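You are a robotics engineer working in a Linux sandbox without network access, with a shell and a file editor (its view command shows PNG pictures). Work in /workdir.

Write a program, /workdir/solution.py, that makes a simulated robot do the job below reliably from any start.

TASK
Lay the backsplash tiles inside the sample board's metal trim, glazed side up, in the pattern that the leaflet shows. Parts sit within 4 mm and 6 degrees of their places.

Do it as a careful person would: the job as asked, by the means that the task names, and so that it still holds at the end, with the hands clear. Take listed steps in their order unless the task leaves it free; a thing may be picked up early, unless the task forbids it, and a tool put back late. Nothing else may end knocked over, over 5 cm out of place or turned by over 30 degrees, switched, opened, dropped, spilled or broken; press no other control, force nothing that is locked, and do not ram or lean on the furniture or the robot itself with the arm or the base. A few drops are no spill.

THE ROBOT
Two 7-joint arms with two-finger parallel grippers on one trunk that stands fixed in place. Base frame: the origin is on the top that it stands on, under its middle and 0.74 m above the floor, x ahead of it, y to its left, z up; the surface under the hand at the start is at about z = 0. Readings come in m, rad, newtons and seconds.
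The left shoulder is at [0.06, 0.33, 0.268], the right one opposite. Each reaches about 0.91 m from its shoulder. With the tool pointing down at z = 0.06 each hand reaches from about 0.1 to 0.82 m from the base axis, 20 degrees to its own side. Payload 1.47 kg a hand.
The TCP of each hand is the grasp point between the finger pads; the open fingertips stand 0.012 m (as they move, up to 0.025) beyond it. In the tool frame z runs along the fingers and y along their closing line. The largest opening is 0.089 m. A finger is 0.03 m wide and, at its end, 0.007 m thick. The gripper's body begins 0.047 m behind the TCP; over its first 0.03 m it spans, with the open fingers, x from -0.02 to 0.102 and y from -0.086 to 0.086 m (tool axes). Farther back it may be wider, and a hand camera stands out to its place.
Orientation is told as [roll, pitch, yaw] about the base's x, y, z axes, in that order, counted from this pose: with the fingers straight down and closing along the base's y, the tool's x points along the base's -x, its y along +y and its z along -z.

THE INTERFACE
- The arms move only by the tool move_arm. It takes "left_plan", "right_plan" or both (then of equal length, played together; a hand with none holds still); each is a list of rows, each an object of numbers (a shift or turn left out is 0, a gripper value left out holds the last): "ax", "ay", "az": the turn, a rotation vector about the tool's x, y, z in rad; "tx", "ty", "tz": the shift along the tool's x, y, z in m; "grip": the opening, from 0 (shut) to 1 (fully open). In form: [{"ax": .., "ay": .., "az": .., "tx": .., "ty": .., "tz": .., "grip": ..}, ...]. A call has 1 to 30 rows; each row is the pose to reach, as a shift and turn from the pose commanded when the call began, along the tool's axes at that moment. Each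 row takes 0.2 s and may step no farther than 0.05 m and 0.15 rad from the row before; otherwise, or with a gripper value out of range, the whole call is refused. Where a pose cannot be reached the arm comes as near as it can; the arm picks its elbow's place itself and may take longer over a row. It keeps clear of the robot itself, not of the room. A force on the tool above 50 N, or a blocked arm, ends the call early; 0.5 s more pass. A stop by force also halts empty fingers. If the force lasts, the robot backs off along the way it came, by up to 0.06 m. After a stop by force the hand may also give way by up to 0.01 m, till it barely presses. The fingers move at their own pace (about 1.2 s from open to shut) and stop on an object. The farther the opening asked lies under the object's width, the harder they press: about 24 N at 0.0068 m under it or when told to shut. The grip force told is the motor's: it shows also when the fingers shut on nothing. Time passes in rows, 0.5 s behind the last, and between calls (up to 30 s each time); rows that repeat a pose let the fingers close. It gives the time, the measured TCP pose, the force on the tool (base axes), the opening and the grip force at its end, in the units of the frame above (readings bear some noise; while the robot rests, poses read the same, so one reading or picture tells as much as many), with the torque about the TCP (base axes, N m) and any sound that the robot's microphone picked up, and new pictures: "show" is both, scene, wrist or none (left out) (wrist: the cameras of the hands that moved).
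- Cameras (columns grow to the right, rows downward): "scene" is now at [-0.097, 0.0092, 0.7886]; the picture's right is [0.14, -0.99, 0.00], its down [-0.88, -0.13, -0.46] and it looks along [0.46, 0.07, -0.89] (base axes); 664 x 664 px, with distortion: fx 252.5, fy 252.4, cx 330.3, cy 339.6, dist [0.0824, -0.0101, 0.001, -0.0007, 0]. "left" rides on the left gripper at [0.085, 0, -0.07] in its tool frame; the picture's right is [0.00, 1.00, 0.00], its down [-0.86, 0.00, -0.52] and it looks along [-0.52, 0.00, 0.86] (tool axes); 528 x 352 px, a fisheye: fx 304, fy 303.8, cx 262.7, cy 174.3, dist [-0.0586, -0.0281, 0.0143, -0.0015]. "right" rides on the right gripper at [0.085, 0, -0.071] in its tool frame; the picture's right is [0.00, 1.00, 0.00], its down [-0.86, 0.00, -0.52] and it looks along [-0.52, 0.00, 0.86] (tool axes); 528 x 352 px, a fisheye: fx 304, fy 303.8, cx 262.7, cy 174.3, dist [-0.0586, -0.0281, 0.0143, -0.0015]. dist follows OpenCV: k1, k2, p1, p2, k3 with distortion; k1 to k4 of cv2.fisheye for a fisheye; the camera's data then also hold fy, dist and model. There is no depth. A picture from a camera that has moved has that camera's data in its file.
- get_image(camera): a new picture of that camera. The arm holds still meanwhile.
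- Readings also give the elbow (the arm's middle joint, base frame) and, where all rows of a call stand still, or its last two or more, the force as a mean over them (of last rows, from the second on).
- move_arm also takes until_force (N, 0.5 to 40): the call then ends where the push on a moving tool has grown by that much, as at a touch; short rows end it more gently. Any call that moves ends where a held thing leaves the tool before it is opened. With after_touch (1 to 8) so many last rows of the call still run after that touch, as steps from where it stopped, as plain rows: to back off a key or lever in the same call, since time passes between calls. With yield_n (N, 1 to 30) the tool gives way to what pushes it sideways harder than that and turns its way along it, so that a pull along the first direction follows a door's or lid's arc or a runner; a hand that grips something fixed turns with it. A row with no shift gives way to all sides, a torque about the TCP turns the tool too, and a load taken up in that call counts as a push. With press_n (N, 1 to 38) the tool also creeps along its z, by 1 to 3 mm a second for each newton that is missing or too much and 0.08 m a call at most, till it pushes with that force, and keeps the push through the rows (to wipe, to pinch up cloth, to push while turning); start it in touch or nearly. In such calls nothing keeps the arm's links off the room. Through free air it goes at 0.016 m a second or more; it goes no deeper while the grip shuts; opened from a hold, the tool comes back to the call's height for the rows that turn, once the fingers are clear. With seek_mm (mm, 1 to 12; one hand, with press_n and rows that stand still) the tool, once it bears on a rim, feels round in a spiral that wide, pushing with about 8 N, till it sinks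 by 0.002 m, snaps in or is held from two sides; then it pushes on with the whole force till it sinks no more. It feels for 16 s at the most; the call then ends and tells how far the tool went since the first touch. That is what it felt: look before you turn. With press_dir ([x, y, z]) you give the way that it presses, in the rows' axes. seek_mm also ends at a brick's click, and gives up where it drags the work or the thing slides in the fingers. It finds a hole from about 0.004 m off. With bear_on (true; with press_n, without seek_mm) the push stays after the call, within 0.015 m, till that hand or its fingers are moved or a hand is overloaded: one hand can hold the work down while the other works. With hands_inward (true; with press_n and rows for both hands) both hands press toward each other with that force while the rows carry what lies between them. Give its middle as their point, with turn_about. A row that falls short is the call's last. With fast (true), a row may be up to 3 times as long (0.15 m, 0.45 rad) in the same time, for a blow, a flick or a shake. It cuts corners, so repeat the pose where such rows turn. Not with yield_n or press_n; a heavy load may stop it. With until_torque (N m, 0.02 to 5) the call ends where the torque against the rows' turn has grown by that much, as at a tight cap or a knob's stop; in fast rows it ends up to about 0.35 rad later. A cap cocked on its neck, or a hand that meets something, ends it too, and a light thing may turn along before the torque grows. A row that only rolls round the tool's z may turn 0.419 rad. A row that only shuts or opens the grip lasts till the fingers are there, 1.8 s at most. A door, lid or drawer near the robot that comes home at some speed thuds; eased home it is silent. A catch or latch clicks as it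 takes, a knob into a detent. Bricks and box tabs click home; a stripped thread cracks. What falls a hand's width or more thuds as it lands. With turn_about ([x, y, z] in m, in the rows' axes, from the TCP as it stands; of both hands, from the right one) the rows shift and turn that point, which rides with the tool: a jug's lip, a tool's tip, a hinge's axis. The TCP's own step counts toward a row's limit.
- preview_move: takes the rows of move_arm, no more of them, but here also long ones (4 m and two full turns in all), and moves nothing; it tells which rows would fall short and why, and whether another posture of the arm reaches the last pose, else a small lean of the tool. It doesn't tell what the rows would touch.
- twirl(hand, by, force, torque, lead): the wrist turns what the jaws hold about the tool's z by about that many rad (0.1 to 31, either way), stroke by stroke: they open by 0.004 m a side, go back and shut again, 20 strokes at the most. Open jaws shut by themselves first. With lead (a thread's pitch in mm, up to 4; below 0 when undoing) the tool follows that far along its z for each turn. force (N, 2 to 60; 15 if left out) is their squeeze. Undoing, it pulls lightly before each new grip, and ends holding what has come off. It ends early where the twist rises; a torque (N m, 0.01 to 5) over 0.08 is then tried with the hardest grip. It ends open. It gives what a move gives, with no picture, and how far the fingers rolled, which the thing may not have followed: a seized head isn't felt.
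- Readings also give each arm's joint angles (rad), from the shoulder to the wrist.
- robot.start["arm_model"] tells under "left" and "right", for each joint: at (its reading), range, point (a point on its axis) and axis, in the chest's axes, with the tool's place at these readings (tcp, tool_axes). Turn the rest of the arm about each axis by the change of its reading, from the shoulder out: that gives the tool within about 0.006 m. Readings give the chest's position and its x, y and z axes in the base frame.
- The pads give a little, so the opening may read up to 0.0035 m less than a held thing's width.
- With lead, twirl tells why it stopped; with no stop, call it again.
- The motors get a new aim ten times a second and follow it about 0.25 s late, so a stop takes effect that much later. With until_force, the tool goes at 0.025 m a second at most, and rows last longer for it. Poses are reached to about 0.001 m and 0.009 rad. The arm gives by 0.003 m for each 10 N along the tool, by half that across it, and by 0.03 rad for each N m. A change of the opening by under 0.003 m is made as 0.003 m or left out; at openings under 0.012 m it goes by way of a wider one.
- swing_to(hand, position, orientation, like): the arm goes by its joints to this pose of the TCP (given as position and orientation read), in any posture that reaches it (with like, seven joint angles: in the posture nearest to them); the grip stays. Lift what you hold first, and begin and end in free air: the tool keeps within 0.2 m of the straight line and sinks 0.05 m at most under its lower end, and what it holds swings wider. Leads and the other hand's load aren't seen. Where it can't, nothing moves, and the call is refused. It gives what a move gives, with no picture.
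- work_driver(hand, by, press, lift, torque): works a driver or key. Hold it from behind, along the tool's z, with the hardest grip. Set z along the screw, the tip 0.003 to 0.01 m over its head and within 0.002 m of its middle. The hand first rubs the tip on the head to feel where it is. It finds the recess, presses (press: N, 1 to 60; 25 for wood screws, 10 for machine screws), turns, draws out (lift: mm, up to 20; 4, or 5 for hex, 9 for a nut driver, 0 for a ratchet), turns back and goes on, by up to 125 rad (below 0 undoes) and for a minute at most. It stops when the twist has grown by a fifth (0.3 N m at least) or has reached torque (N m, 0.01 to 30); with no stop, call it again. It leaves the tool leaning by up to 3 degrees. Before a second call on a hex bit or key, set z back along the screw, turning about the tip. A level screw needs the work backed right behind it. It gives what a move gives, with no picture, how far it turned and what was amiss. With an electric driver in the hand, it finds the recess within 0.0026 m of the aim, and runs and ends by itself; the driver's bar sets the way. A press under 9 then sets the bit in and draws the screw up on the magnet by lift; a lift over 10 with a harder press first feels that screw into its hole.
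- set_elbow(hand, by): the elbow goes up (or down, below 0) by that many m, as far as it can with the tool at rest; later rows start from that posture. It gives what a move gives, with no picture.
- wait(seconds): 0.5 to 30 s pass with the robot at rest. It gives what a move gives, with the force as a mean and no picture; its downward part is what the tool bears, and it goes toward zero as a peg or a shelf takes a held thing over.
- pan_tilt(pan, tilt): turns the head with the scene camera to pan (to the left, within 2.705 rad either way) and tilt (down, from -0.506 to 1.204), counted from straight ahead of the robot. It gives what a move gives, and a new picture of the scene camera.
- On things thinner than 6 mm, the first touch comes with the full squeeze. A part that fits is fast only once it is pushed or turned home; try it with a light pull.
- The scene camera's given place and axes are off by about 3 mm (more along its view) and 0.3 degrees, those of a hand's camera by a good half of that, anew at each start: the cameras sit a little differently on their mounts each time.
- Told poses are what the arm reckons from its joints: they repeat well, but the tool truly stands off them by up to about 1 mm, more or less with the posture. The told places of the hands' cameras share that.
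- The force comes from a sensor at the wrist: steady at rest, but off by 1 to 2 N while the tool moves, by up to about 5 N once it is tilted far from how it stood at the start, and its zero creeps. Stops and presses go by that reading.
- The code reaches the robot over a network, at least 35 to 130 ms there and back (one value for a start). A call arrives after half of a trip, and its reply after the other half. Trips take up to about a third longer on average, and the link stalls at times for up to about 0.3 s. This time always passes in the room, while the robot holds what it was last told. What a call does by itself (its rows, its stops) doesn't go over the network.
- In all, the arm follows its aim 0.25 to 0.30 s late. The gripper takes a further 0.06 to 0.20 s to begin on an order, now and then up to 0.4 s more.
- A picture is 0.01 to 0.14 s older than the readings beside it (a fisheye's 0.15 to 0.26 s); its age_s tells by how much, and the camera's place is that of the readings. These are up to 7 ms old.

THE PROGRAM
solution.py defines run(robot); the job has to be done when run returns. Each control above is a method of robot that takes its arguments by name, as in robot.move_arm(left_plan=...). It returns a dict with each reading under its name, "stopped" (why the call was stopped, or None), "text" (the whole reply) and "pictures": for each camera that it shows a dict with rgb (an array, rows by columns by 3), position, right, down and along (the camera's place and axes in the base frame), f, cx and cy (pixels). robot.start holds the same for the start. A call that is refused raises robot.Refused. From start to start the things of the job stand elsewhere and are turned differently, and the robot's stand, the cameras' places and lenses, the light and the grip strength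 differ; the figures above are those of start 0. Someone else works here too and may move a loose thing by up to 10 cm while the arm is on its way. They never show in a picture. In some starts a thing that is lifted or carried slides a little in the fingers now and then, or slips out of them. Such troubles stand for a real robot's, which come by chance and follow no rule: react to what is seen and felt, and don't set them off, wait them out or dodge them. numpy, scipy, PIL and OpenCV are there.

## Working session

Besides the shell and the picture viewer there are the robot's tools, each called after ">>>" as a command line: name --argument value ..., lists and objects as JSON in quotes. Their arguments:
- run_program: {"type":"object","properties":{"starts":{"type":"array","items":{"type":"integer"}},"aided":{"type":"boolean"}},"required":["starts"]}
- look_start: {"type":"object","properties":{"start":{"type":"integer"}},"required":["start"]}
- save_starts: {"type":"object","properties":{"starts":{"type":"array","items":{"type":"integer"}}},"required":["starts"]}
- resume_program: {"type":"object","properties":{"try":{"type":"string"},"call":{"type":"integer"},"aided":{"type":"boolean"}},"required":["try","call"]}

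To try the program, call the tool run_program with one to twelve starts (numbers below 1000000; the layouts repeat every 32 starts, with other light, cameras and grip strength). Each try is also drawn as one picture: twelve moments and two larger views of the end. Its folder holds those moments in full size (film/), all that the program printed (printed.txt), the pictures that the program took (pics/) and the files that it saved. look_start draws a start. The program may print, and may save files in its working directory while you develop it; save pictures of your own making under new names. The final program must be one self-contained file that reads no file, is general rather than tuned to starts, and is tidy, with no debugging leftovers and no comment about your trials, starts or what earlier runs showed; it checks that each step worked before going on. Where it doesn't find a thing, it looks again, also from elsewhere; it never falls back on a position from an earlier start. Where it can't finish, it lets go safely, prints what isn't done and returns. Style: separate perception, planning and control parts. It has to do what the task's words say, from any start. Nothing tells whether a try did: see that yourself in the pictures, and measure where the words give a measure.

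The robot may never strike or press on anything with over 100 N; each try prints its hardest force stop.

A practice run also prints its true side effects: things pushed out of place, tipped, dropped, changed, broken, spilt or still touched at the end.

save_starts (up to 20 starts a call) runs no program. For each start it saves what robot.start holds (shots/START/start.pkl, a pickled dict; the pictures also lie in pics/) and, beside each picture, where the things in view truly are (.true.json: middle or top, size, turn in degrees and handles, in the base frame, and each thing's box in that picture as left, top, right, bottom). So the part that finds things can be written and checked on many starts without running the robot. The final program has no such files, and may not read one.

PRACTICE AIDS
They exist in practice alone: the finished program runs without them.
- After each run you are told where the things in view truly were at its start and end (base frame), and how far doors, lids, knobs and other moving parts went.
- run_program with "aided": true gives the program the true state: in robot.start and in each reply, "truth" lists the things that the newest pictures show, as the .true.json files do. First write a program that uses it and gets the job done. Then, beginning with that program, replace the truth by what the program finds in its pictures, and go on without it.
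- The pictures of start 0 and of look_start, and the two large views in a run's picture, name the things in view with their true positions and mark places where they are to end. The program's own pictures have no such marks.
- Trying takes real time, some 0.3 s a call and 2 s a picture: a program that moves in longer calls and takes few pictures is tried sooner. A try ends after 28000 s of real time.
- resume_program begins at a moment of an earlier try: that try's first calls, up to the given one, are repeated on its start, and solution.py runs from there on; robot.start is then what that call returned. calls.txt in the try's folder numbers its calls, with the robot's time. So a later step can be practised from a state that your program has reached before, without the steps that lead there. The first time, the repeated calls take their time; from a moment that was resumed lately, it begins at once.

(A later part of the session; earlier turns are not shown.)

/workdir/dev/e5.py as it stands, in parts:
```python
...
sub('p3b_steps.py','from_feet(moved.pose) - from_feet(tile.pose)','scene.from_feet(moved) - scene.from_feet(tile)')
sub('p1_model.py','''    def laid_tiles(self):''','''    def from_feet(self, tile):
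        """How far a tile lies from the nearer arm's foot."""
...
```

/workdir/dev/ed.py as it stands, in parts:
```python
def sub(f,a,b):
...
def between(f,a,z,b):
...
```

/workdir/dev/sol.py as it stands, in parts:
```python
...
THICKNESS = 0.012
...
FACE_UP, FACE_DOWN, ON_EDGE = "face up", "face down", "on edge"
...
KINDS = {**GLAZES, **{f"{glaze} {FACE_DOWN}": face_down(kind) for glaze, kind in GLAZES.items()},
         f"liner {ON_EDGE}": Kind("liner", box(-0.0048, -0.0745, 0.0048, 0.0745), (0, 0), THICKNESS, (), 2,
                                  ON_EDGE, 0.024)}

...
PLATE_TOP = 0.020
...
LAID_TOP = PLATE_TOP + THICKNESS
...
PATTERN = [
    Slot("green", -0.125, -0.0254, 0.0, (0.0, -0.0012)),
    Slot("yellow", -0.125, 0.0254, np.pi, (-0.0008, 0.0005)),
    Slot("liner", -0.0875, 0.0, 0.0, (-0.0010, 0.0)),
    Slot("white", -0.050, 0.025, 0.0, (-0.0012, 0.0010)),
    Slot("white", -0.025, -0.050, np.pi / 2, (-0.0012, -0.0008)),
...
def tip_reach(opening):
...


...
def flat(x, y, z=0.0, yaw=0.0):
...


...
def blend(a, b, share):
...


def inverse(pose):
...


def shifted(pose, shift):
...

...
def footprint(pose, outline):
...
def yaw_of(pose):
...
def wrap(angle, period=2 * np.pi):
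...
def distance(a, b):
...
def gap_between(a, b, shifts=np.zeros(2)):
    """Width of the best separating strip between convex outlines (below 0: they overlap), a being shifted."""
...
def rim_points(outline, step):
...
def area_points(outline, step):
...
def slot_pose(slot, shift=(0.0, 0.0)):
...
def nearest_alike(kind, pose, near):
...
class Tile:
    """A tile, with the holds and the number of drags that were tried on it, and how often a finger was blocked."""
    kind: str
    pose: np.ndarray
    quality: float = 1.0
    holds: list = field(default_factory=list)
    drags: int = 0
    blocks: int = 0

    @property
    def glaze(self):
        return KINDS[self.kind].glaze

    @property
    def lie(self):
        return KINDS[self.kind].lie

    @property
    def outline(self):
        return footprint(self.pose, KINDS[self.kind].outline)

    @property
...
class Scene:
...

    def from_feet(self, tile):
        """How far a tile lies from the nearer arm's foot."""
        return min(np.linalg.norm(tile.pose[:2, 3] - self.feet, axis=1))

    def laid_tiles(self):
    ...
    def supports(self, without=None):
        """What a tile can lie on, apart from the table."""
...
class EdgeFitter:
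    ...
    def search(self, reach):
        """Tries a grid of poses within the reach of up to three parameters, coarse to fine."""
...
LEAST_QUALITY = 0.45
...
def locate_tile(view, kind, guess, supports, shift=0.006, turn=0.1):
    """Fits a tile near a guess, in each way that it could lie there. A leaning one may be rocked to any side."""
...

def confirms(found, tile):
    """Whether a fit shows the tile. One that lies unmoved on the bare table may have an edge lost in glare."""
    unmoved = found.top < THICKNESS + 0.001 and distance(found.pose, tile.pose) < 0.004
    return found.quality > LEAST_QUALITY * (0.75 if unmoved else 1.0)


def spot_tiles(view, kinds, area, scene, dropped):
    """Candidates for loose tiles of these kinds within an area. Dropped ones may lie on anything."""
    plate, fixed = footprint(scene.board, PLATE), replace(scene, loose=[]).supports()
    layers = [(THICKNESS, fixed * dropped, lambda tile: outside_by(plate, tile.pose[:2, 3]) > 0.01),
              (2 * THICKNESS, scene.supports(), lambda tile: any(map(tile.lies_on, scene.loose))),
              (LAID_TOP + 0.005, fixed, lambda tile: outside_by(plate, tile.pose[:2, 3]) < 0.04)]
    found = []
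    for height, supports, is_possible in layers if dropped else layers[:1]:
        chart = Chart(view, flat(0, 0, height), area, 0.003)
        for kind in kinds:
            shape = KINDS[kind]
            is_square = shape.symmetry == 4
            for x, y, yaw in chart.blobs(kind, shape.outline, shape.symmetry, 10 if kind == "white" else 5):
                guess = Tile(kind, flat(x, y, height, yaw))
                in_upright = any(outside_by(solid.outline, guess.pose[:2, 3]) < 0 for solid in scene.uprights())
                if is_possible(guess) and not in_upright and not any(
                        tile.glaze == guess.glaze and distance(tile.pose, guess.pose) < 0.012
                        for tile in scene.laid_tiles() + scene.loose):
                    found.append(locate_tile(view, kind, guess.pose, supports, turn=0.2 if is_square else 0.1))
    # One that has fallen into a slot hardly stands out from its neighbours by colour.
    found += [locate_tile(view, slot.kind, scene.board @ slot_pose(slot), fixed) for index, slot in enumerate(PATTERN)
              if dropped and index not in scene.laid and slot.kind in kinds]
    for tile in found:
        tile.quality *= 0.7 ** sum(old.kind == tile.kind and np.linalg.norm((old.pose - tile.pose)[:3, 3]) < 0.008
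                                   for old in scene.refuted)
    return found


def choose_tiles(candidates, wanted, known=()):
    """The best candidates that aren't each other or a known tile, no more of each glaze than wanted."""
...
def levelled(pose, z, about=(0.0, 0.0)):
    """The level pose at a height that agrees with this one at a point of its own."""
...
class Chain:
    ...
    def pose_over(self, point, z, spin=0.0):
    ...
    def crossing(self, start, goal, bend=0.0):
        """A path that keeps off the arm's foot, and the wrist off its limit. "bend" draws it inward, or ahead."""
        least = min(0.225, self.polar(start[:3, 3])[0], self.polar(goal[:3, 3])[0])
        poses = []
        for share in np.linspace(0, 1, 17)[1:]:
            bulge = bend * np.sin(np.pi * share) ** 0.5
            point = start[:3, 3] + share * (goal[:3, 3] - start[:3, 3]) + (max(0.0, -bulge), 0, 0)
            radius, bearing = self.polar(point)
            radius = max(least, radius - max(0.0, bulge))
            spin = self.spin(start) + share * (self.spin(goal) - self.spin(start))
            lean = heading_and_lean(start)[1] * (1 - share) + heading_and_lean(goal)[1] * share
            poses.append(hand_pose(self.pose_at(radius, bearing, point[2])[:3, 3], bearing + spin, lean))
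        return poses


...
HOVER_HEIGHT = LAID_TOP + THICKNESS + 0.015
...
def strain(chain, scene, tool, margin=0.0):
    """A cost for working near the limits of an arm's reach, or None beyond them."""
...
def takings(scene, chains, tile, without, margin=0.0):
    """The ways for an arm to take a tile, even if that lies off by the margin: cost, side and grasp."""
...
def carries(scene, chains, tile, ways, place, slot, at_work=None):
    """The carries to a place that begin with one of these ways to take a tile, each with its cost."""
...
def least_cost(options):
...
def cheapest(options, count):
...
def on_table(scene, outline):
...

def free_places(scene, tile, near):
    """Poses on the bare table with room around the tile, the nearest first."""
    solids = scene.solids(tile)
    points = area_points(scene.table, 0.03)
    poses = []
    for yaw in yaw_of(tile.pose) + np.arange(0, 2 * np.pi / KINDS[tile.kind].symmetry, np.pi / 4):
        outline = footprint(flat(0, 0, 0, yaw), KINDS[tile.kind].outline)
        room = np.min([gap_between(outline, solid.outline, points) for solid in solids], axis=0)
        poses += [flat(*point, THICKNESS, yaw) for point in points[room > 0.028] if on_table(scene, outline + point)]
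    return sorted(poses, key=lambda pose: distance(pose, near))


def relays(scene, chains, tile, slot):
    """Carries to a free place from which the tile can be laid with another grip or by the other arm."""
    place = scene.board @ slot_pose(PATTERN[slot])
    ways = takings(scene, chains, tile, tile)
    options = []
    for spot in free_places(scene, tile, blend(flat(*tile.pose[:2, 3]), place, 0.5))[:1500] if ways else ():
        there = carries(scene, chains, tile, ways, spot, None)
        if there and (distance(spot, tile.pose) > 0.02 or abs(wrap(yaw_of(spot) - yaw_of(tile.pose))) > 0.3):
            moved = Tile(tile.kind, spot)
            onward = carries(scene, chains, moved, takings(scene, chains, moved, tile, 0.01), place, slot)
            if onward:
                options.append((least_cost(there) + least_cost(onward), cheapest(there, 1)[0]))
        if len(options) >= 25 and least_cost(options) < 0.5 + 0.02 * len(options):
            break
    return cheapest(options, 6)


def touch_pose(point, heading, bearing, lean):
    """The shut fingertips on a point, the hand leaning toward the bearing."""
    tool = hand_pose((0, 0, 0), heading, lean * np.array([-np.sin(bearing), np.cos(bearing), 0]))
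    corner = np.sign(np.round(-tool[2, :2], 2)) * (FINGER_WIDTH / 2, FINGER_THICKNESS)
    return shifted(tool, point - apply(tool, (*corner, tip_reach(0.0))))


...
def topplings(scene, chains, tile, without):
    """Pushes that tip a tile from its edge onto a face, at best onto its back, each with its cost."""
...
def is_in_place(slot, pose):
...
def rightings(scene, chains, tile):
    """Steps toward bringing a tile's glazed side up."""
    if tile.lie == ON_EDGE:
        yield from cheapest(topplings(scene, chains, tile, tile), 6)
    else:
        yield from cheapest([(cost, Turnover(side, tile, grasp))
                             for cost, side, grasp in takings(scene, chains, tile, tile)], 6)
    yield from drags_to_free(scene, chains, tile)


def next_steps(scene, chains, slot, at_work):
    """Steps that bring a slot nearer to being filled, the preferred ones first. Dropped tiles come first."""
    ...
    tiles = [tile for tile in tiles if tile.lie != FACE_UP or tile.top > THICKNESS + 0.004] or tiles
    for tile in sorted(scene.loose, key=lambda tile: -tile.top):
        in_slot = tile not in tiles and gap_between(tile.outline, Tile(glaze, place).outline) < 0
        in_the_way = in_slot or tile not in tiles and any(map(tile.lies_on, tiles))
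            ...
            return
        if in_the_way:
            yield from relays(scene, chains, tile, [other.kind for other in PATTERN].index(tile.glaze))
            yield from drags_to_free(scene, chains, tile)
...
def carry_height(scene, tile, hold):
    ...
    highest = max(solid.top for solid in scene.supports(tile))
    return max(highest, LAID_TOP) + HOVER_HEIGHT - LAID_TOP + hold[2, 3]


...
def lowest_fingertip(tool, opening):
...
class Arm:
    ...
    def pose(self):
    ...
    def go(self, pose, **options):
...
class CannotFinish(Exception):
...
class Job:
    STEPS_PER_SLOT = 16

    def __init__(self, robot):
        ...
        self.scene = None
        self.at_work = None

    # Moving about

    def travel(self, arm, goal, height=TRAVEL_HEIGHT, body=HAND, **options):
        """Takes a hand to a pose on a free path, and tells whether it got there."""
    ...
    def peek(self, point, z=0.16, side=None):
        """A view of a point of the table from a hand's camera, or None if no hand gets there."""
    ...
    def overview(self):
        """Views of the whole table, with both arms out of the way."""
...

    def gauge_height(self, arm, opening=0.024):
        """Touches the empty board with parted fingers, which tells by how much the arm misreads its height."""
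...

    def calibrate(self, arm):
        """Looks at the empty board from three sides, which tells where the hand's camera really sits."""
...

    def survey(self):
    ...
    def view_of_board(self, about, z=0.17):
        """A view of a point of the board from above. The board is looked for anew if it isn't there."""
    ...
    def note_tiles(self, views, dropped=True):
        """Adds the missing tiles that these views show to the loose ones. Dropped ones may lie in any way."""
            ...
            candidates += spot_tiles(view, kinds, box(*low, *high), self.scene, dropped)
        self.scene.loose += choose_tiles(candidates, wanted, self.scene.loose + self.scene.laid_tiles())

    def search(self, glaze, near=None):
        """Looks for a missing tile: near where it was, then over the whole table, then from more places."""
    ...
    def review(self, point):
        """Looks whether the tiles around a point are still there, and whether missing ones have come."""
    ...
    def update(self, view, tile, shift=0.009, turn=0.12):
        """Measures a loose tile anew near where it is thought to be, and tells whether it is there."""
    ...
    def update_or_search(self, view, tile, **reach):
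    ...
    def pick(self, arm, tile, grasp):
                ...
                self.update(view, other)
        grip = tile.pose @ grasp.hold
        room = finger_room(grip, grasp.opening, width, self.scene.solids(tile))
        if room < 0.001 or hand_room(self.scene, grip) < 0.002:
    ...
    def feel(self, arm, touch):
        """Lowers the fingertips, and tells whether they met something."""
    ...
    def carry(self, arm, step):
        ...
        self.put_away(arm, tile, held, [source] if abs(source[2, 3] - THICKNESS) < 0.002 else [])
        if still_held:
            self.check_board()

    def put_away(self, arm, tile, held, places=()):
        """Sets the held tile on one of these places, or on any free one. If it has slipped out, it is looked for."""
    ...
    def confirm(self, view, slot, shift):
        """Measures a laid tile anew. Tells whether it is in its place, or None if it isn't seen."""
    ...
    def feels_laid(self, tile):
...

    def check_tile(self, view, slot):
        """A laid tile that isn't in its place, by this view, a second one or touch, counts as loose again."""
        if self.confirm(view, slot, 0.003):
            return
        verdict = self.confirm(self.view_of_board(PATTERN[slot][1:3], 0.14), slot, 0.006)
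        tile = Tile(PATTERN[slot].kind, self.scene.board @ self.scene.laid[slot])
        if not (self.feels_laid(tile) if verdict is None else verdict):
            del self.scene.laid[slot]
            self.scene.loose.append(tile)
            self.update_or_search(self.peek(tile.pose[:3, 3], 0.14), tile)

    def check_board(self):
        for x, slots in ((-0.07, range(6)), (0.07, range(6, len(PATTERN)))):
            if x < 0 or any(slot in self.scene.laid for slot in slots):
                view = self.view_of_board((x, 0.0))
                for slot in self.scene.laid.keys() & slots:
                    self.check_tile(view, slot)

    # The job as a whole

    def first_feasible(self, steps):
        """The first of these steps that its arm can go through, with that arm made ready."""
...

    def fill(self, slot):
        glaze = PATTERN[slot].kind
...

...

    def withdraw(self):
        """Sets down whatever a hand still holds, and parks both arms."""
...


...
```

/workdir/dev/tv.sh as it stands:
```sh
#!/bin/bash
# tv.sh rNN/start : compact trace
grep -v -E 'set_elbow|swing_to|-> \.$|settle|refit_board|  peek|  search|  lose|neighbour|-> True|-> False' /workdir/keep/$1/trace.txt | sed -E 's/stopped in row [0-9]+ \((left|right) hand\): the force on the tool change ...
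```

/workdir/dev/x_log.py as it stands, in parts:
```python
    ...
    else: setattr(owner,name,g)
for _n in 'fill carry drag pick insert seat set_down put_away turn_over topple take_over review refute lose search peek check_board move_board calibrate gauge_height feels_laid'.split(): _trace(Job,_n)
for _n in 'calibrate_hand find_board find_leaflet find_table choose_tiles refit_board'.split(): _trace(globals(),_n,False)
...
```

>>> run_program --starts '[96,100,124]'

```text
start 96: the program ran to its end; ended at 454 s after 268 calls; force stops 2, the hardest at 50 N; side effects: none; picture: runs/029_start96/film.png
truly, at the start (base frame, m): tile sample board middle [0.276, 0.047, 0.015], turned 178.0 degrees; angled tile middle [0.375, -0.184, 0.006], turned -20.0 degrees; angled tile middle [0.535, 0.438, 0.006], turned -91.0 degrees; liner tile middle [0.264, -0.367, 0.006], turned -92.0 degrees; mini subway tile middle [0.232, 0.308, 0.006], turned -126.0 degrees; mini subway tile middle [0.243, -0.222, 0.006], turned -87.0 degrees; flower tile middle [0.516, 0.342, 0.006], turned -92.0 degrees; mini subway tile middle [0.408, 0.296, 0.006], turned 129.0 degrees; mini subway tile middle [0.481, -0.161, 0.006], turned 26.0 degrees; liner tile middle [0.439, 0.557, 0.006], turned -136.0 degrees; angled tile middle [0.444, -0.333, 0.006], turned -36.0 degrees; angled tile middle [0.17, 0.431, 0.006], turned -72.0 degrees; leaflet middle [0.667, 0.072, 0.133], turned -90.0 degrees
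truly, at the end (base frame, m): tile sample board middle [0.276, 0.047, 0.015], turned 178.0 degrees; angled tile middle [0.375, -0.184, 0.006], turned -20.0 degrees; angled tile middle [0.535, 0.438, 0.006], turned -91.0 degrees; liner tile middle [0.264, -0.367, 0.006], turned -92.0 degrees; mini subway tile middle [0.232, 0.308, 0.006], turned -126.0 degrees; mini subway tile middle [0.243, -0.222, 0.006], turned -87.0 degrees; flower tile middle [0.516, 0.342, 0.006], turned -92.0 degrees; mini subway tile middle [0.408, 0.296, 0.006], turned 129.0 degrees; mini subway tile middle [0.481, -0.161, 0.006], turned 26.0 degrees; liner tile middle [0.439, 0.557, 0.006], turned -136.0 degrees; angled tile middle [0.444, -0.333, 0.006], turned -36.0 degrees; angled tile middle [0.17, 0.431, 0.006], turned -72.0 degrees
('left', 'tilt') 24 spikes 1.0 0.14 +- 0.11
('left', 'wide') 40 spikes 0.0 0.18 +- 0.36
('right', 'tilt') 24 spikes 1.0 -0.01 +- 0.15
('right', 'wide') 40 spikes 0.0 0.02 +- 0.13
All tiles are laid.
{'carry': 0, 'drag': 0, 'turn_over': 0, 'topple': 0, 'set_down': 0, 'lose': 0, 'review': 0, 'check_board': 0, 'feels_laid': 0} blocked 0 stops 128

start 100: the program ran to its end; ended at 443 s after 270 calls; force stops 1, the hardest at 50 N; side effects: none; picture: runs/029_start100/film.png
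truly, at the start (base frame, m): tile sample board middle [0.352, -0.064, 0.015], turned 172.0 degrees; angled tile middle [0.313, -0.257, 0.006], turned -89.0 degrees; angled tile middle [0.502, 0.476, 0.006], turned -159.0 degrees; liner tile middle [0.407, -0.465, 0.006], turned 48.0 degrees; mini subway tile middle [0.363, 0.276, 0.006], turned -121.0 degrees; mini subway tile middle [0.227, -0.339, 0.006], turned 67.0 degrees; flower tile middle [0.501, 0.115, 0.006], turned 112.0 degrees; mini subway tile middle [0.594, 0.293, 0.006], turned 136.0 degrees; mini subway tile middle [0.473, -0.239, 0.006], turned -98.0 degrees; liner tile middle [0.185, 0.253, 0.006], turned 57.0 degrees; angled tile middle [0.485, -0.326, 0.006], turned 94.0 degrees; angled tile middle [0.342, 0.135, 0.006], turned 143.0 degrees; leaflet middle [0.669, -0.043, 0.133], turned -93.0 degrees
truly, at the end (base frame, m): tile sample board middle [0.352, -0.064, 0.015], turned 172.0 degrees; angled tile middle [0.313, -0.257, 0.006], turned -89.0 degrees; angled tile middle [0.502, 0.476, 0.006], turned -159.0 degrees; liner tile middle [0.407, -0.465, 0.006], turned 48.0 degrees; mini subway tile middle [0.363, 0.276, 0.006], turned -121.0 degrees; mini subway tile middle [0.227, -0.339, 0.006], turned 67.0 degrees; flower tile middle [0.501, 0.115, 0.006], turned 112.0 degrees; mini subway tile middle [0.594, 0.293, 0.006], turned 136.0 degrees; mini subway tile middle [0.473, -0.239, 0.006], turned -98.0 degrees; liner tile middle [0.185, 0.253, 0.006], turned 57.0 degrees; angled tile middle [0.485, -0.326, 0.006], turned 94.0 degrees; angled tile middle [0.342, 0.135, 0.006], turned 143.0 degrees
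('left', 'tilt') 24 spikes 1.0 -0.18 +- 0.15
('left', 'wide') 40 spikes 0.0 -0.14 +- 0.10
('right', 'tilt') 24 spikes 0.0 0.10 +- 0.09
('right', 'wide') 40 spikes 0.0 0.19 +- 0.11
All tiles are laid.
{'carry': 0, 'drag': 0, 'turn_over': 0, 'topple': 0, 'set_down': 0, 'lose': 0, 'review': 0, 'check_board': 0, 'feels_laid': 0} blocked 0 stops 128

start 124: the program ran to its end; ended at 449 s after 269 calls; force stops 2, the hardest at 50 N; side effects: none; picture: runs/029_start124/film.png
truly, at the start (base frame, m): tile sample board middle [0.256, -0.006, 0.015], turned -8.0 degrees; angled tile middle [0.186, -0.212, 0.006], turned -80.0 degrees; angled tile middle [0.276, 0.37, 0.006], turned -80.0 degrees; liner tile middle [0.403, -0.25, 0.006], turned -171.0 degrees; mini subway tile middle [0.212, 0.54, 0.006], turned 177.0 degrees; mini subway tile middle [0.268, -0.337, 0.006], turned 167.0 degrees; flower tile middle [0.378, 0.171, 0.006], turned -165.0 degrees; mini subway tile middle [0.494, 0.298, 0.006], turned 96.0 degrees; mini subway tile middle [0.38, -0.47, 0.006], turned 96.0 degrees; liner tile middle [0.442, 0.447, 0.006], turned 151.0 degrees; angled tile middle [0.485, -0.29, 0.006], turned -169.0 degrees; angled tile middle [0.264, 0.271, 0.006], turned 82.0 degrees; leaflet middle [0.575, 0.038, 0.133], turned -92.0 degrees
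truly, at the end (base frame, m): tile sample board middle [0.256, -0.006, 0.015], turned -8.0 degrees; angled tile middle [0.186, -0.212, 0.006], turned -80.0 degrees; angled tile middle [0.276, 0.37, 0.006], turned -80.0 degrees; liner tile middle [0.403, -0.25, 0.006], turned -171.0 degrees; mini subway tile middle [0.212, 0.54, 0.006], turned 177.0 degrees; mini subway tile middle [0.268, -0.337, 0.006], turned 167.0 degrees; flower tile middle [0.378, 0.171, 0.006], turned -165.0 degrees; mini subway tile middle [0.494, 0.298, 0.006], turned 96.0 degrees; mini subway tile middle [0.38, -0.47, 0.006], turned 96.0 degrees; liner tile middle [0.442, 0.447, 0.006], turned 151.0 degrees; angled tile middle [0.485, -0.29, 0.006], turned -169.0 degrees; angled tile middle [0.264, 0.271, 0.006], turned 82.0 degrees
('left', 'tilt') 24 spikes 1.0 0.05 +- 0.15
('left', 'wide') 40 spikes 0.0 0.11 +- 0.37
('right', 'tilt') 24 spikes 1.0 0.31 +- 0.12
('right', 'wide') 40 spikes 0.0 0.25 +- 0.14
All tiles are laid.
{'carry': 0, 'drag': 0, 'turn_over': 0, 'topple': 0, 'set_down': 0, 'lose': 0, 'review': 0, 'check_board': 0, 'feels_laid': 0} blocked 0 stops 128
```

```bash
cd /workdir/dev; grep -n "LEAST_QUALITY =\|LEANING_WEIGHT =" p*.py; sed -n '/^def loaded_hand/,/^def /p' p3a_paths.py; sed -n '/^def hand_room/,/^def /p' p3a_paths.py; sed -n '/^def route/,/^def /p' p3a_paths.py; grep -n "THICKNESS" p3b_steps.py p4b_job.py | grep -v FINGER_TH
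```

```text
p2b_find.py:5:LEAST_QUALITY = 0.45
p2b_find.py:6:LEANING_WEIGHT = 0.9
def loaded_hand(kind, held):
    """The hand's points together with those of the tile that it holds."""
    return np.vstack([HAND, apply(held, at_height(rim_points(KINDS[kind].outline, 0.02), -THICKNESS))])


def route(chain, scene, start, goal, height=TRAVEL_HEIGHT, body=HAND):
def hand_room(scene, tool, body=HAND):
    """How far the hand keeps from the leaflet, the trunk and what stands beyond the table's sides."""
    points = apply(tool, body)
    x, y, z = apply(inverse(scene.leaflet), points).T
    leaflet = np.max([z * np.sin(LEAFLET_LEAN) - y * np.cos(LEAFLET_LEAN), np.abs(x) - LEAFLET_WIDTH / 2,
                      z - LEAFLET_LENGTH * np.cos(LEAFLET_LEAN), y - LEAFLET_DEPTH], axis=0)
    trunk = np.hypot(*points[:, :2].T) - np.where(points[:, 2] < 0.05, TRUNK_FOOT_RADIUS, TRUNK_RADIUS)
    beyond = 0.15 - outside_by(scene.table, points)
    return float(min(leaflet.min(), trunk.min(), beyond.min()))


def elbow_room(chain, scene, tool):
def route(chain, scene, start, goal, height=TRAVEL_HEIGHT, body=HAND):
    """The legs of a free path: up, across and down. None if there is none."""
    def near_foot(pose):
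        return chain.polar(pose[:3, 3])[0] < NEAREST - 0.01

    def above(pose, z):
        return raised(pose, SKIMMING_HEIGHT if near_foot(pose) else z)

    def staged(pose, z):
        radius, bearing = chain.polar(pose[:3, 3])
        outward = (STAGING_RADIUS - radius) * near_foot(pose)
        for turn in np.array([0.0, -0.4, -0.8]) * np.sign(bearing):
            way = np.array([np.cos(bearing + turn), np.sin(bearing + turn), 0]) / np.cos(turn / 2)
            stage = shifted(raised(pose, z), outward * way)
            if hand_room(scene, stage, body) > 0.02:
                break
        return stage

    needed = min(0.02, hand_room(scene, start, body), hand_room(scene, goal, body)) - 0.003
    spare = min(0.0, elbow_room(chain, scene, raised(start, height))) - 0.003
    for z, bend in ((height, 0.0), (height, 0.07), (height, -0.07), (height, 0.15), (height + 0.1, 0.15), (0.33, 0.1)):
        crossing = chain.crossing(staged(start, z), staged(goal, z), bend)
        if all(hand_room(scene, pose, body) > needed and elbow_room(chain, scene, pose) > spare for pose in crossing):
            up, over = above(start, z), above(goal, z)
            legs = [[up], [staged(start, z), *crossing, over], [goal]]
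            return legs[int(up[2, 3] < start[2, 3] + 0.003):2 + int(over[2, 3] > goal[2, 3])]
    return None


def lookouts(chain, scene, point, z):
p3b_steps.py:13:HOVER_HEIGHT = LAID_TOP + THICKNESS + 0.015
p3b_steps.py:19:TO_OTHER_FACE = frame((0, 0, -THICKNESS), (0, np.pi, 0))
p3b_steps.py:116:        poses += [flat(*point, THICKNESS, yaw) for point in points[room > 0.028] if on_table(scene, outline + point)]
p3b_steps.py:223:    x, _, z = apply(held, (0, np.mean(KINDS[kind].grips), -THICKNESS))
p3b_steps.py:264:        on_trim = pose[2, 3] - THICKNESS < (TRIM_TOP + LAID_TOP) / 2
p3b_steps.py:302:    tiles = [tile for tile in tiles if tile.lie != FACE_UP or tile.top > THICKNESS + 0.004] or tiles
p4b_job.py:315:            over = shifted(tool, (0, 0, THICKNESS - lift + 0.003))
p4b_job.py:360:        self.put_away(arm, tile, held, [source] if abs(source[2, 3] - THICKNESS) < 0.002 else [])
p4b_job.py:369:                         levelled(arm.pose @ held, THICKNESS))
```

```bash
cd /workdir; dev/tv.sh r28/112 150 | grep -v "refit_held\|picture\|stop: touch\|  pick\|^  ->\|preview\|stop: None" | awk '/^fill 8/{p=1} p' | cut -c1-135 | head -60
```

```text
fill 8
 drag right Drag right liner(320.4 -176.6 12.0 | 89.24 t0.0)q0.47 touch(318.9 -176.6 36.4 | 120.59 t0.0) by [-0.02  0.  ]
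  update liner (320.4 -176.6 12.0 | 89.24 t0.0) -> liner(326.7 -164.3 33.5 | 89.67 t31.4)q0.14 on board 
  refute liner(320.4 -176.6 12.0 | 89.24 t0.0)q0.47
     choose_tiles  -> [liner on edge(133.0 65.1 24.0 | -16.24 t0.0)q0.47]
 topple right Toppling right liner on edge(133.0 65.1 24.0 | -16.24 t0.0)q0.47 from(111.8 71.2 40.4 | 73.76 t0.0) to(140.6 62.8 46.4 | 
  update liner on edge (133.0 65.1 24.0 | -16.24 t0.0) -> liner on edge(119.2 62.1 24.0 | -10.05 t0.0)q0.00 on board 
  refute liner on edge(133.0 65.1 24.0 | -16.24 t0.0)q0.47
     choose_tiles  -> []
     choose_tiles  -> [liner on edge(377.7 184.6 24.0 | 90.15 t0.0)q0.54]
 drag left Drag left liner on edge(377.7 184.6 24.0 | 90.15 t0.0)q0.54 touch(377.7 184.6 48.4 | 65.33 t0.0) by [-0.0247  0.0247]
  update liner on edge (377.7 184.6 24.0 | 90.15 t0.0) -> liner on edge(380.0 178.9 24.0 | 90.19 t0.0)q0.00 on board 
  refute liner on edge(377.7 184.6 24.0 | 90.15 t0.0)q0.54
     choose_tiles  -> []
     choose_tiles  -> [liner on edge(355.4 174.0 44.0 | -89.85 t0.0)q0.61]
 topple left Toppling left liner on edge(355.4 174.0 44.0 | -89.85 t0.0)q0.61 from(355.5 152.0 60.4 | 0.15 t0.0) to(355.4 182.0 66.4 | 
  update liner on edge (355.4 174.0 44.0 | -89.85 t0.0) -> liner on edge(349.8 173.6 44.5 | 90.18 t32.1)q0.00 on board 
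  refute liner on edge(355.4 174.0 44.0 | -89.85 t0.0)q0.61
     choose_tiles  -> [liner on edge(135.7 83.7 24.0 | -15.83 t0.0)q0.45]
 topple right Toppling right liner on edge(135.7 83.7 24.0 | -15.83 t0.0)q0.45 from(114.5 89.7 40.4 | 74.17 t0.0) to(143.3 81.5 46.4 | 
  update liner on edge (135.7 83.7 24.0 | -15.83 t0.0) -> liner on edge(125.7 95.8 24.0 | -15.55 t0.0)q0.00 on board 
  refute liner on edge(135.7 83.7 24.0 | -15.83 t0.0)q0.45
     choose_tiles  -> []
     choose_tiles  -> [liner(359.8 167.4 32.0 | 90.02 t0.0)q0.47]
 drag left Drag left liner(359.8 167.4 32.0 | 90.02 t0.0)q0.47 touch(361.3 167.4 56.4 | 61.56 t0.0) by [0.0196 0.0039]
  update liner (359.8 167.4 32.0 | 90.02 t0.0) -> liner(359.6 163.7 32.0 | 90.36 t0.0)q0.12 on board 
  refute liner(359.8 167.4 32.0 | 90.02 t0.0)q0.47
     choose_tiles  -> []
     choose_tiles  -> [liner(379.1 178.1 12.0 | 88.20 t0.0)q0.53]
 drag left Drag left liner(379.1 178.1 12.0 | 88.20 t0.0)q0.53 touch(377.7 181.2 36.4 | 64.81 t0.0) by [-0.0068  0.0343]
  update liner (379.1 178.1 12.0 | 88.20 t0.0) -> liner(380.0 166.0 30.2 | 90.77 t30.7)q0.14 on board 
  refute liner(379.1 178.1 12.0 | 88.20 t0.0)q0.53
     choose_tiles  -> []
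     choose_tiles  -> []
     choose_tiles  -> [liner(107.0 85.2 12.0 | 163.42 t0.0)q0.86]
 carry right Carry right liner(107.0 85.2 12.0 | 163.42 t0.0)q0.86 hold(0.0 0.0 20.7 | -90.00 t0.0) o0.038 c0.00 to(353.8 -88.2 32.0 | 
   update liner (107.0 85.2 12.0 | 163.42 t0.0) -> liner(105.5 84.6 12.0 | 163.91 t0.0)q0.75 on board 
  insert right liner(105.5 84.6 12.0 | 163.91 t0.0)q0.86 (-0.1 0.0 20.6 | -90.00 t0.0) 8
   entry [1.2 0. ] after []
  seat right liner(105.5 84.6 12.0 | 163.91 t0.0)q0.86 (0.3 0.4 20.1 | -89.91 t0.0) 8
   laid 8 -1.8,-0.4,-0.1 -> -1.7,-0.4,0.1
fill 9
 carry left Carry left yellow(520.2 297.5 12.0 | -94.06 t0.0)q0.92 hold(0.0 -16.0 18.6 | 90.00 t0.0) o0.063 c0.00 to(328.7 -125.7 32.0 
   update yellow (520.2 297.5 12.0 | -94.06 t0.0) -> yellow(520.2 295.7 12.0 | -93.78 t0.0)q0.78 on board 
  insert left yellow(520.2 295.7 12.0 | -93.78 t0.0)q0.92 (16.3 -0.0 18.8 | 90.00 t0.0) 9
   entry [-0.6  1.8] after []
  seat left yellow(520.2 295.7 12.0 | -93.78 t0.0)q0.92 (17.4 -0.4 18.6 | 89.47 t0.0) 9
   laid 9 0.5,-0.8,0.2 -> 0.4,-1.3,0.3
fill 10
 carry left Carry left green(349.7 357.5 12.0 | -106.51 t0.0)q0.90 hold(0.0 -16.0 18.6 | 90.00 t0.0) o0.063 c0.00 to(381.0 -124.5 32.0 
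   update green (349.7 357.5 12.0 | -106.51 t0.0) -> green(350.0 356.8 12.0 | -106.81 t0.0)q0.79 on board 
  DROP green (362.4 42.1 59.0 | 130.79 t0.0)
  put_away left green(350.0 356.8 12.0 | -106.81 t0.0)q0.90 (15.5 -0.0 18.7 | 90.00 t0.0) [(350.0 356.8 12.0 | -106.81 t0.0)]
     choose_tiles  -> [green(361.2 70.7 44.0 | 131.37 t0.0)q0.88]
 carry left Carry left green(361.2 70.7 44.0 | 131.37 t0.0)q0.88 hold(0.0 -16.0 18.6 | -90.00 t0.0) o0.063 c0.00 to(381.0 -124.5 32.0 |
   update green (361.2 70.7 44.0 | 131.37 t0.0) -> green(360.9 70.3 44.0 | 130.92 t0.0)q0.85 on board (-69.8 5.4 44.0 | -139.09 t0.0)
  insert left green(360.9 70.3 44.0 | 130.92 t0.0)q0.88 (-16.4 0.0 18.0 | -90.00 t0.0) 10
   entry [-0.6 -0.6] after []
  seat left green(360.9 70.3 44.0 | 130.92 t0.0)q0.88 (-16.5 -0.5 17.8 | -90.12 t0.0) 10
   laid 10 0.1,0.3,-0.0 -> 1.1,0.7,-0.7
```

```bash
cd /workdir/dev; python3 - <<'E'
from ed import *
# gauge
between('p4b_job.py','    def gauge_height(self, arm','    def calibrate(self, arm):','''    def gauge_height(self, arm, opening=0.049):
        """Touches the empty board twice with parted fingers, which tells by how much the arm misreads its height."""
        touches = [arm.chain.pose_over(self.scene.board[:3, 3], PLATE_TOP + tip_reach(opening), spin)
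                   for spin in (1.6, 0.0, -1.6)]
        usable = [touch for touch in touches if strain(arm.chain, self.scene, touch, 0.005) is not None]
        if usable and self.travel(arm, shifted(usable[0], (0, 0, 0.02)), opening=opening):
            errors = []
            for _ in range(2):
                if self.feel(arm, usable[0]):
                    errors.append(lowest_fingertip(arm.pose, opening) - PLATE_TOP)
                arm.go(shifted(arm.pose, (0, 0, 0.008)))
            arm.height_error[2] += min((error for error in errors if abs(error) < 0.005), default=0.0)

'''.replace('touches = [','poses = [').replace('for touch in touches','for touch in poses'))
# doubtful finds are verified at once
sub('p2b_find.py','LEAST_QUALITY = 0.45\n','LEAST_QUALITY = 0.45\nSURE_QUALITY = 0.65\n')
between('p2b_find.py','def confirms(found, tile):','def spot_tiles','''def confirms(found, tile):
    """Whether a fit shows the tile. One that was seen well, or lies on the bare table, may lose an edge in glare."""
    unmoved = np.linalg.norm((found.pose - tile.pose)[:3, 3]) < 0.004
    likely = tile.quality > SURE_QUALITY or found.top < THICKNESS + 0.001
    return found.quality > LEAST_QUALITY * (0.75 if unmoved and likely else 1.0)


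''')
sub('p4b_job.py','''        self.scene.loose += choose_tiles(candidates, wanted, self.scene.loose + self.scene.laid_tiles())
''','''        chosen = choose_tiles(candidates, wanted, self.scene.loose + self.scene.laid_tiles())
        self.scene.loose += chosen
        for tile in chosen:
            if dropped and tile.quality < SURE_QUALITY:
                self.verify(tile)

    def verify(self, tile):
        """Takes a closer look at a doubtful find, and forgets it unless it is there."""
        view = self.peek(tile.pose[:3, 3], 0.14)
        if view and not self.update(view, tile):
            self.scene.loose.remove(tile)
            self.scene.refuted.append(tile)
''')
# a tile that isn't seen in its slot may lie beside it
between('p4b_job.py','    def check_tile(self, view, slot):','    def check_board(self):','''    def check_tile(self, view, slot):
        """A laid tile counts as loose again if it is seen out of its place, or is neither seen nor felt there."""
        if self.confirm(view, slot, 0.003):
            return
        view = self.view_of_board(PATTERN[slot][1:3], 0.14)
        verdict = self.confirm(view, slot, 0.006)
        if verdict:
            return
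        believed = self.scene.laid.pop(slot)
        tile = Tile(PATTERN[slot].kind, self.scene.board @ believed)
        found = locate_tile(view, tile.kind, tile.pose, self.scene.supports(), 0.016, 0.25)
        if found.quality > SURE_QUALITY and not is_in_place(slot, inverse(self.scene.board) @ found.pose):
            self.scene.loose.append(found)
        elif verdict is None and self.feels_laid(tile):
            self.scene.laid[slot] = believed
        else:
            self.scene.loose.append(tile)
            self.update_or_search(self.peek(tile.pose[:3, 3], 0.14), tile)

''')
sub('p4b_job.py','''        if still_held:
            self.check_board()
''','''        if still_held:
            self.check_board()
            self.review(step.target[:3, 3])
''')
# always the first open slot
between('p4b_job.py','    def fill(self, slot):','    def withdraw(self):','''    def advance(self, slot):
        """Takes one step toward filling a slot."""
        glaze = PATTERN[slot].kind
        self.steps_taken[slot] += 1
        if self.steps_taken[slot] > self.STEPS_PER_SLOT:
            raise CannotFinish(f"the {glaze} tile of step {slot + 1} couldn't be laid")
        if not any(tile.glaze == glaze for tile in self.scene.loose) and not self.search(glaze):
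            raise CannotFinish(f"no {glaze} tile was found")
        step = self.first_feasible(next_steps(self.scene, self.chains, slot, self.at_work))
        if step is None:
            self.scene.loose = []
            self.note_tiles(self.overview())
        else:
            actions = {Carry: self.carry, Drag: self.drag, Toppling: self.topple, Turnover: self.turn_over}
            actions[type(step)](self.arms[step.side], step)

    def do(self):
        self.survey()
        while self.scene.open_slots:
            self.advance(self.scene.open_slots[0])
            if not self.scene.open_slots:
                self.check_board()

''')
sub('p4b_job.py','STEPS_PER_SLOT = 16','STEPS_PER_SLOT = 20')
sub('p4b_job.py','''        self.at_work = None
''','''        self.at_work = None
        self.steps_taken = [0] * len(PATTERN)
''')
sub('p1_model.py','''    def from_feet(self, tile):''','''    @property
    def open_slots(self):
        return [slot for slot in range(len(PATTERN)) if slot not in self.laid]

    def from_feet(self, tile):''')
# a liner on its edge can be carried to where it can be tipped over
sub('p1_model.py','''THICKNESS, (), 2,
                                  ON_EDGE, 0.024)}''','''THICKNESS,
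                                  (0, 0.03, -0.03), 2, ON_EDGE, 0.024)}''')
sub('p3a_paths.py','''rim_points(KINDS[kind].outline, 0.02), -THICKNESS))])''','''rim_points(KINDS[kind].outline, 0.02), -KINDS[kind].height))])''')
between('p3b_steps.py','def free_places(scene, tile, near):','def touch_pose','''def free_places(scene, tile, near):
    """Poses on the bare table with room around the tile, the nearest first."""
    kind, solids = KINDS[tile.kind], scene.solids(tile)
    points = area_points(scene.table, 0.03)
    poses = []
    for yaw in yaw_of(tile.pose) + np.arange(0, 2 * np.pi / kind.symmetry, np.pi / 4):
        outline = footprint(flat(0, 0, 0, yaw), kind.outline)
        room = np.min([gap_between(outline, solid.outline, points) for solid in solids], axis=0)
        poses += [flat(*point, kind.height, yaw) for point in points[room > 0.028] if on_table(scene, outline + point)]
    return sorted(poses, key=lambda pose: distance(pose, near))


def relays(scene, chains, tile, slot=None):
    """Carries to a free place where the tile can be tipped over, or laid with another grip or by the other arm."""
    slot = [other.kind for other in PATTERN].index(tile.glaze) if slot is None else slot
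    place = scene.board @ slot_pose(PATTERN[slot])
    ways = takings(scene, chains, tile, tile)
    options = []
    for spot in free_places(scene, tile, blend(flat(*tile.pose[:2, 3]), place, 0.5))[:1500] if ways else ():
        there = carries(scene, chains, tile, ways, spot, None)
        if there and (distance(spot, tile.pose) > 0.02 or abs(wrap(yaw_of(spot) - yaw_of(tile.pose))) > 0.3):
            moved = Tile(tile.kind, spot)
            onward = (topplings(scene, chains, moved, tile) if tile.lie == ON_EDGE
                      else carries(scene, chains, moved, takings(scene, chains, moved, tile, 0.01), place, slot))
            if onward:
                options.append((least_cost(there) + least_cost(onward), cheapest(there, 1)[0]))
        if len(options) >= 25 and least_cost(options) < 0.5 + 0.02 * len(options):
            break
    return cheapest(options, 6)


''')
sub('p3b_steps.py','''        yield from cheapest(topplings(scene, chains, tile, tile), 6)
''','''        yield from cheapest(topplings(scene, chains, tile, tile), 6)
        yield from relays(scene, chains, tile)
''')
sub('p3b_steps.py','''relays(scene, chains, tile, [other.kind for other in PATTERN].index(tile.glaze))''','''relays(scene, chains, tile)''')
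sub('p3b_steps.py','HOVER_HEIGHT = LAID_TOP + THICKNESS + 0.015','HOVER_GAP = 0.015')
sub('p3b_steps.py','max(highest, LAID_TOP) + HOVER_HEIGHT - LAID_TOP + hold[2, 3]','max(highest, LAID_TOP) + HOVER_GAP + KINDS[tile.kind].height + hold[2, 3]')
sub('p4b_job.py','levelled(arm.pose @ held, THICKNESS))','levelled(arm.pose @ held, KINDS[tile.kind].height))')
sub('p4b_job.py','''        grip = tile.pose @ grasp.hold
''','''        grip = nearest_alike(tile.kind, tile.pose, planned) @ grasp.hold
''')
E
grep -n "HOVER_HEIGHT" p*.py x_*.py | head; sed -i "s/for _n in 'fill carry/for _n in 'advance verify carry/" x_log.py; ./build.sh; awk 'length>120' sol.py; cat tv.sh; grep -n "on edge" ../keep/r2[58]/*/trace.txt | grep "update" | awk -F'q' '$NF+0>0.45' | cut -c1-190
```

```text
#!/bin/bash
# tv.sh rNN/start : compact trace
grep -v -E 'set_elbow|swing_to|-> \.$|settle|refit_board|  peek|  search|  lose|neighbour|-> True|-> False' /workdir/keep/$1/trace.txt | sed -E 's/stopped in row [0-9]+ \((left|right) hand\): the force on the tool changed.*got/touch/; s/; the commanded pose is now the measured one//; s/ T \[[^]]*\]//' | cut -c1-${2:-180}
../keep/r28/115/trace.txt:1055:  update liner on edge (344.7 -141.0 44.0 | 103.37 t0.0) -> liner on edge(350.5 -138.9 44.0 | 103.40 t0.0)q0.72 on board (121.4 -2.4 44.0 | -167.26 t0.0)
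../keep/r28/115/trace.txt:1061:  update liner on edge (350.8 -118.9 44.0 | 103.40 t0.0) -> liner on edge(350.9 -119.2 44.0 | 102.49 t0.0)q0.72 on board (101.8 -1.7 44.0 | -168.17 t0.0)
```

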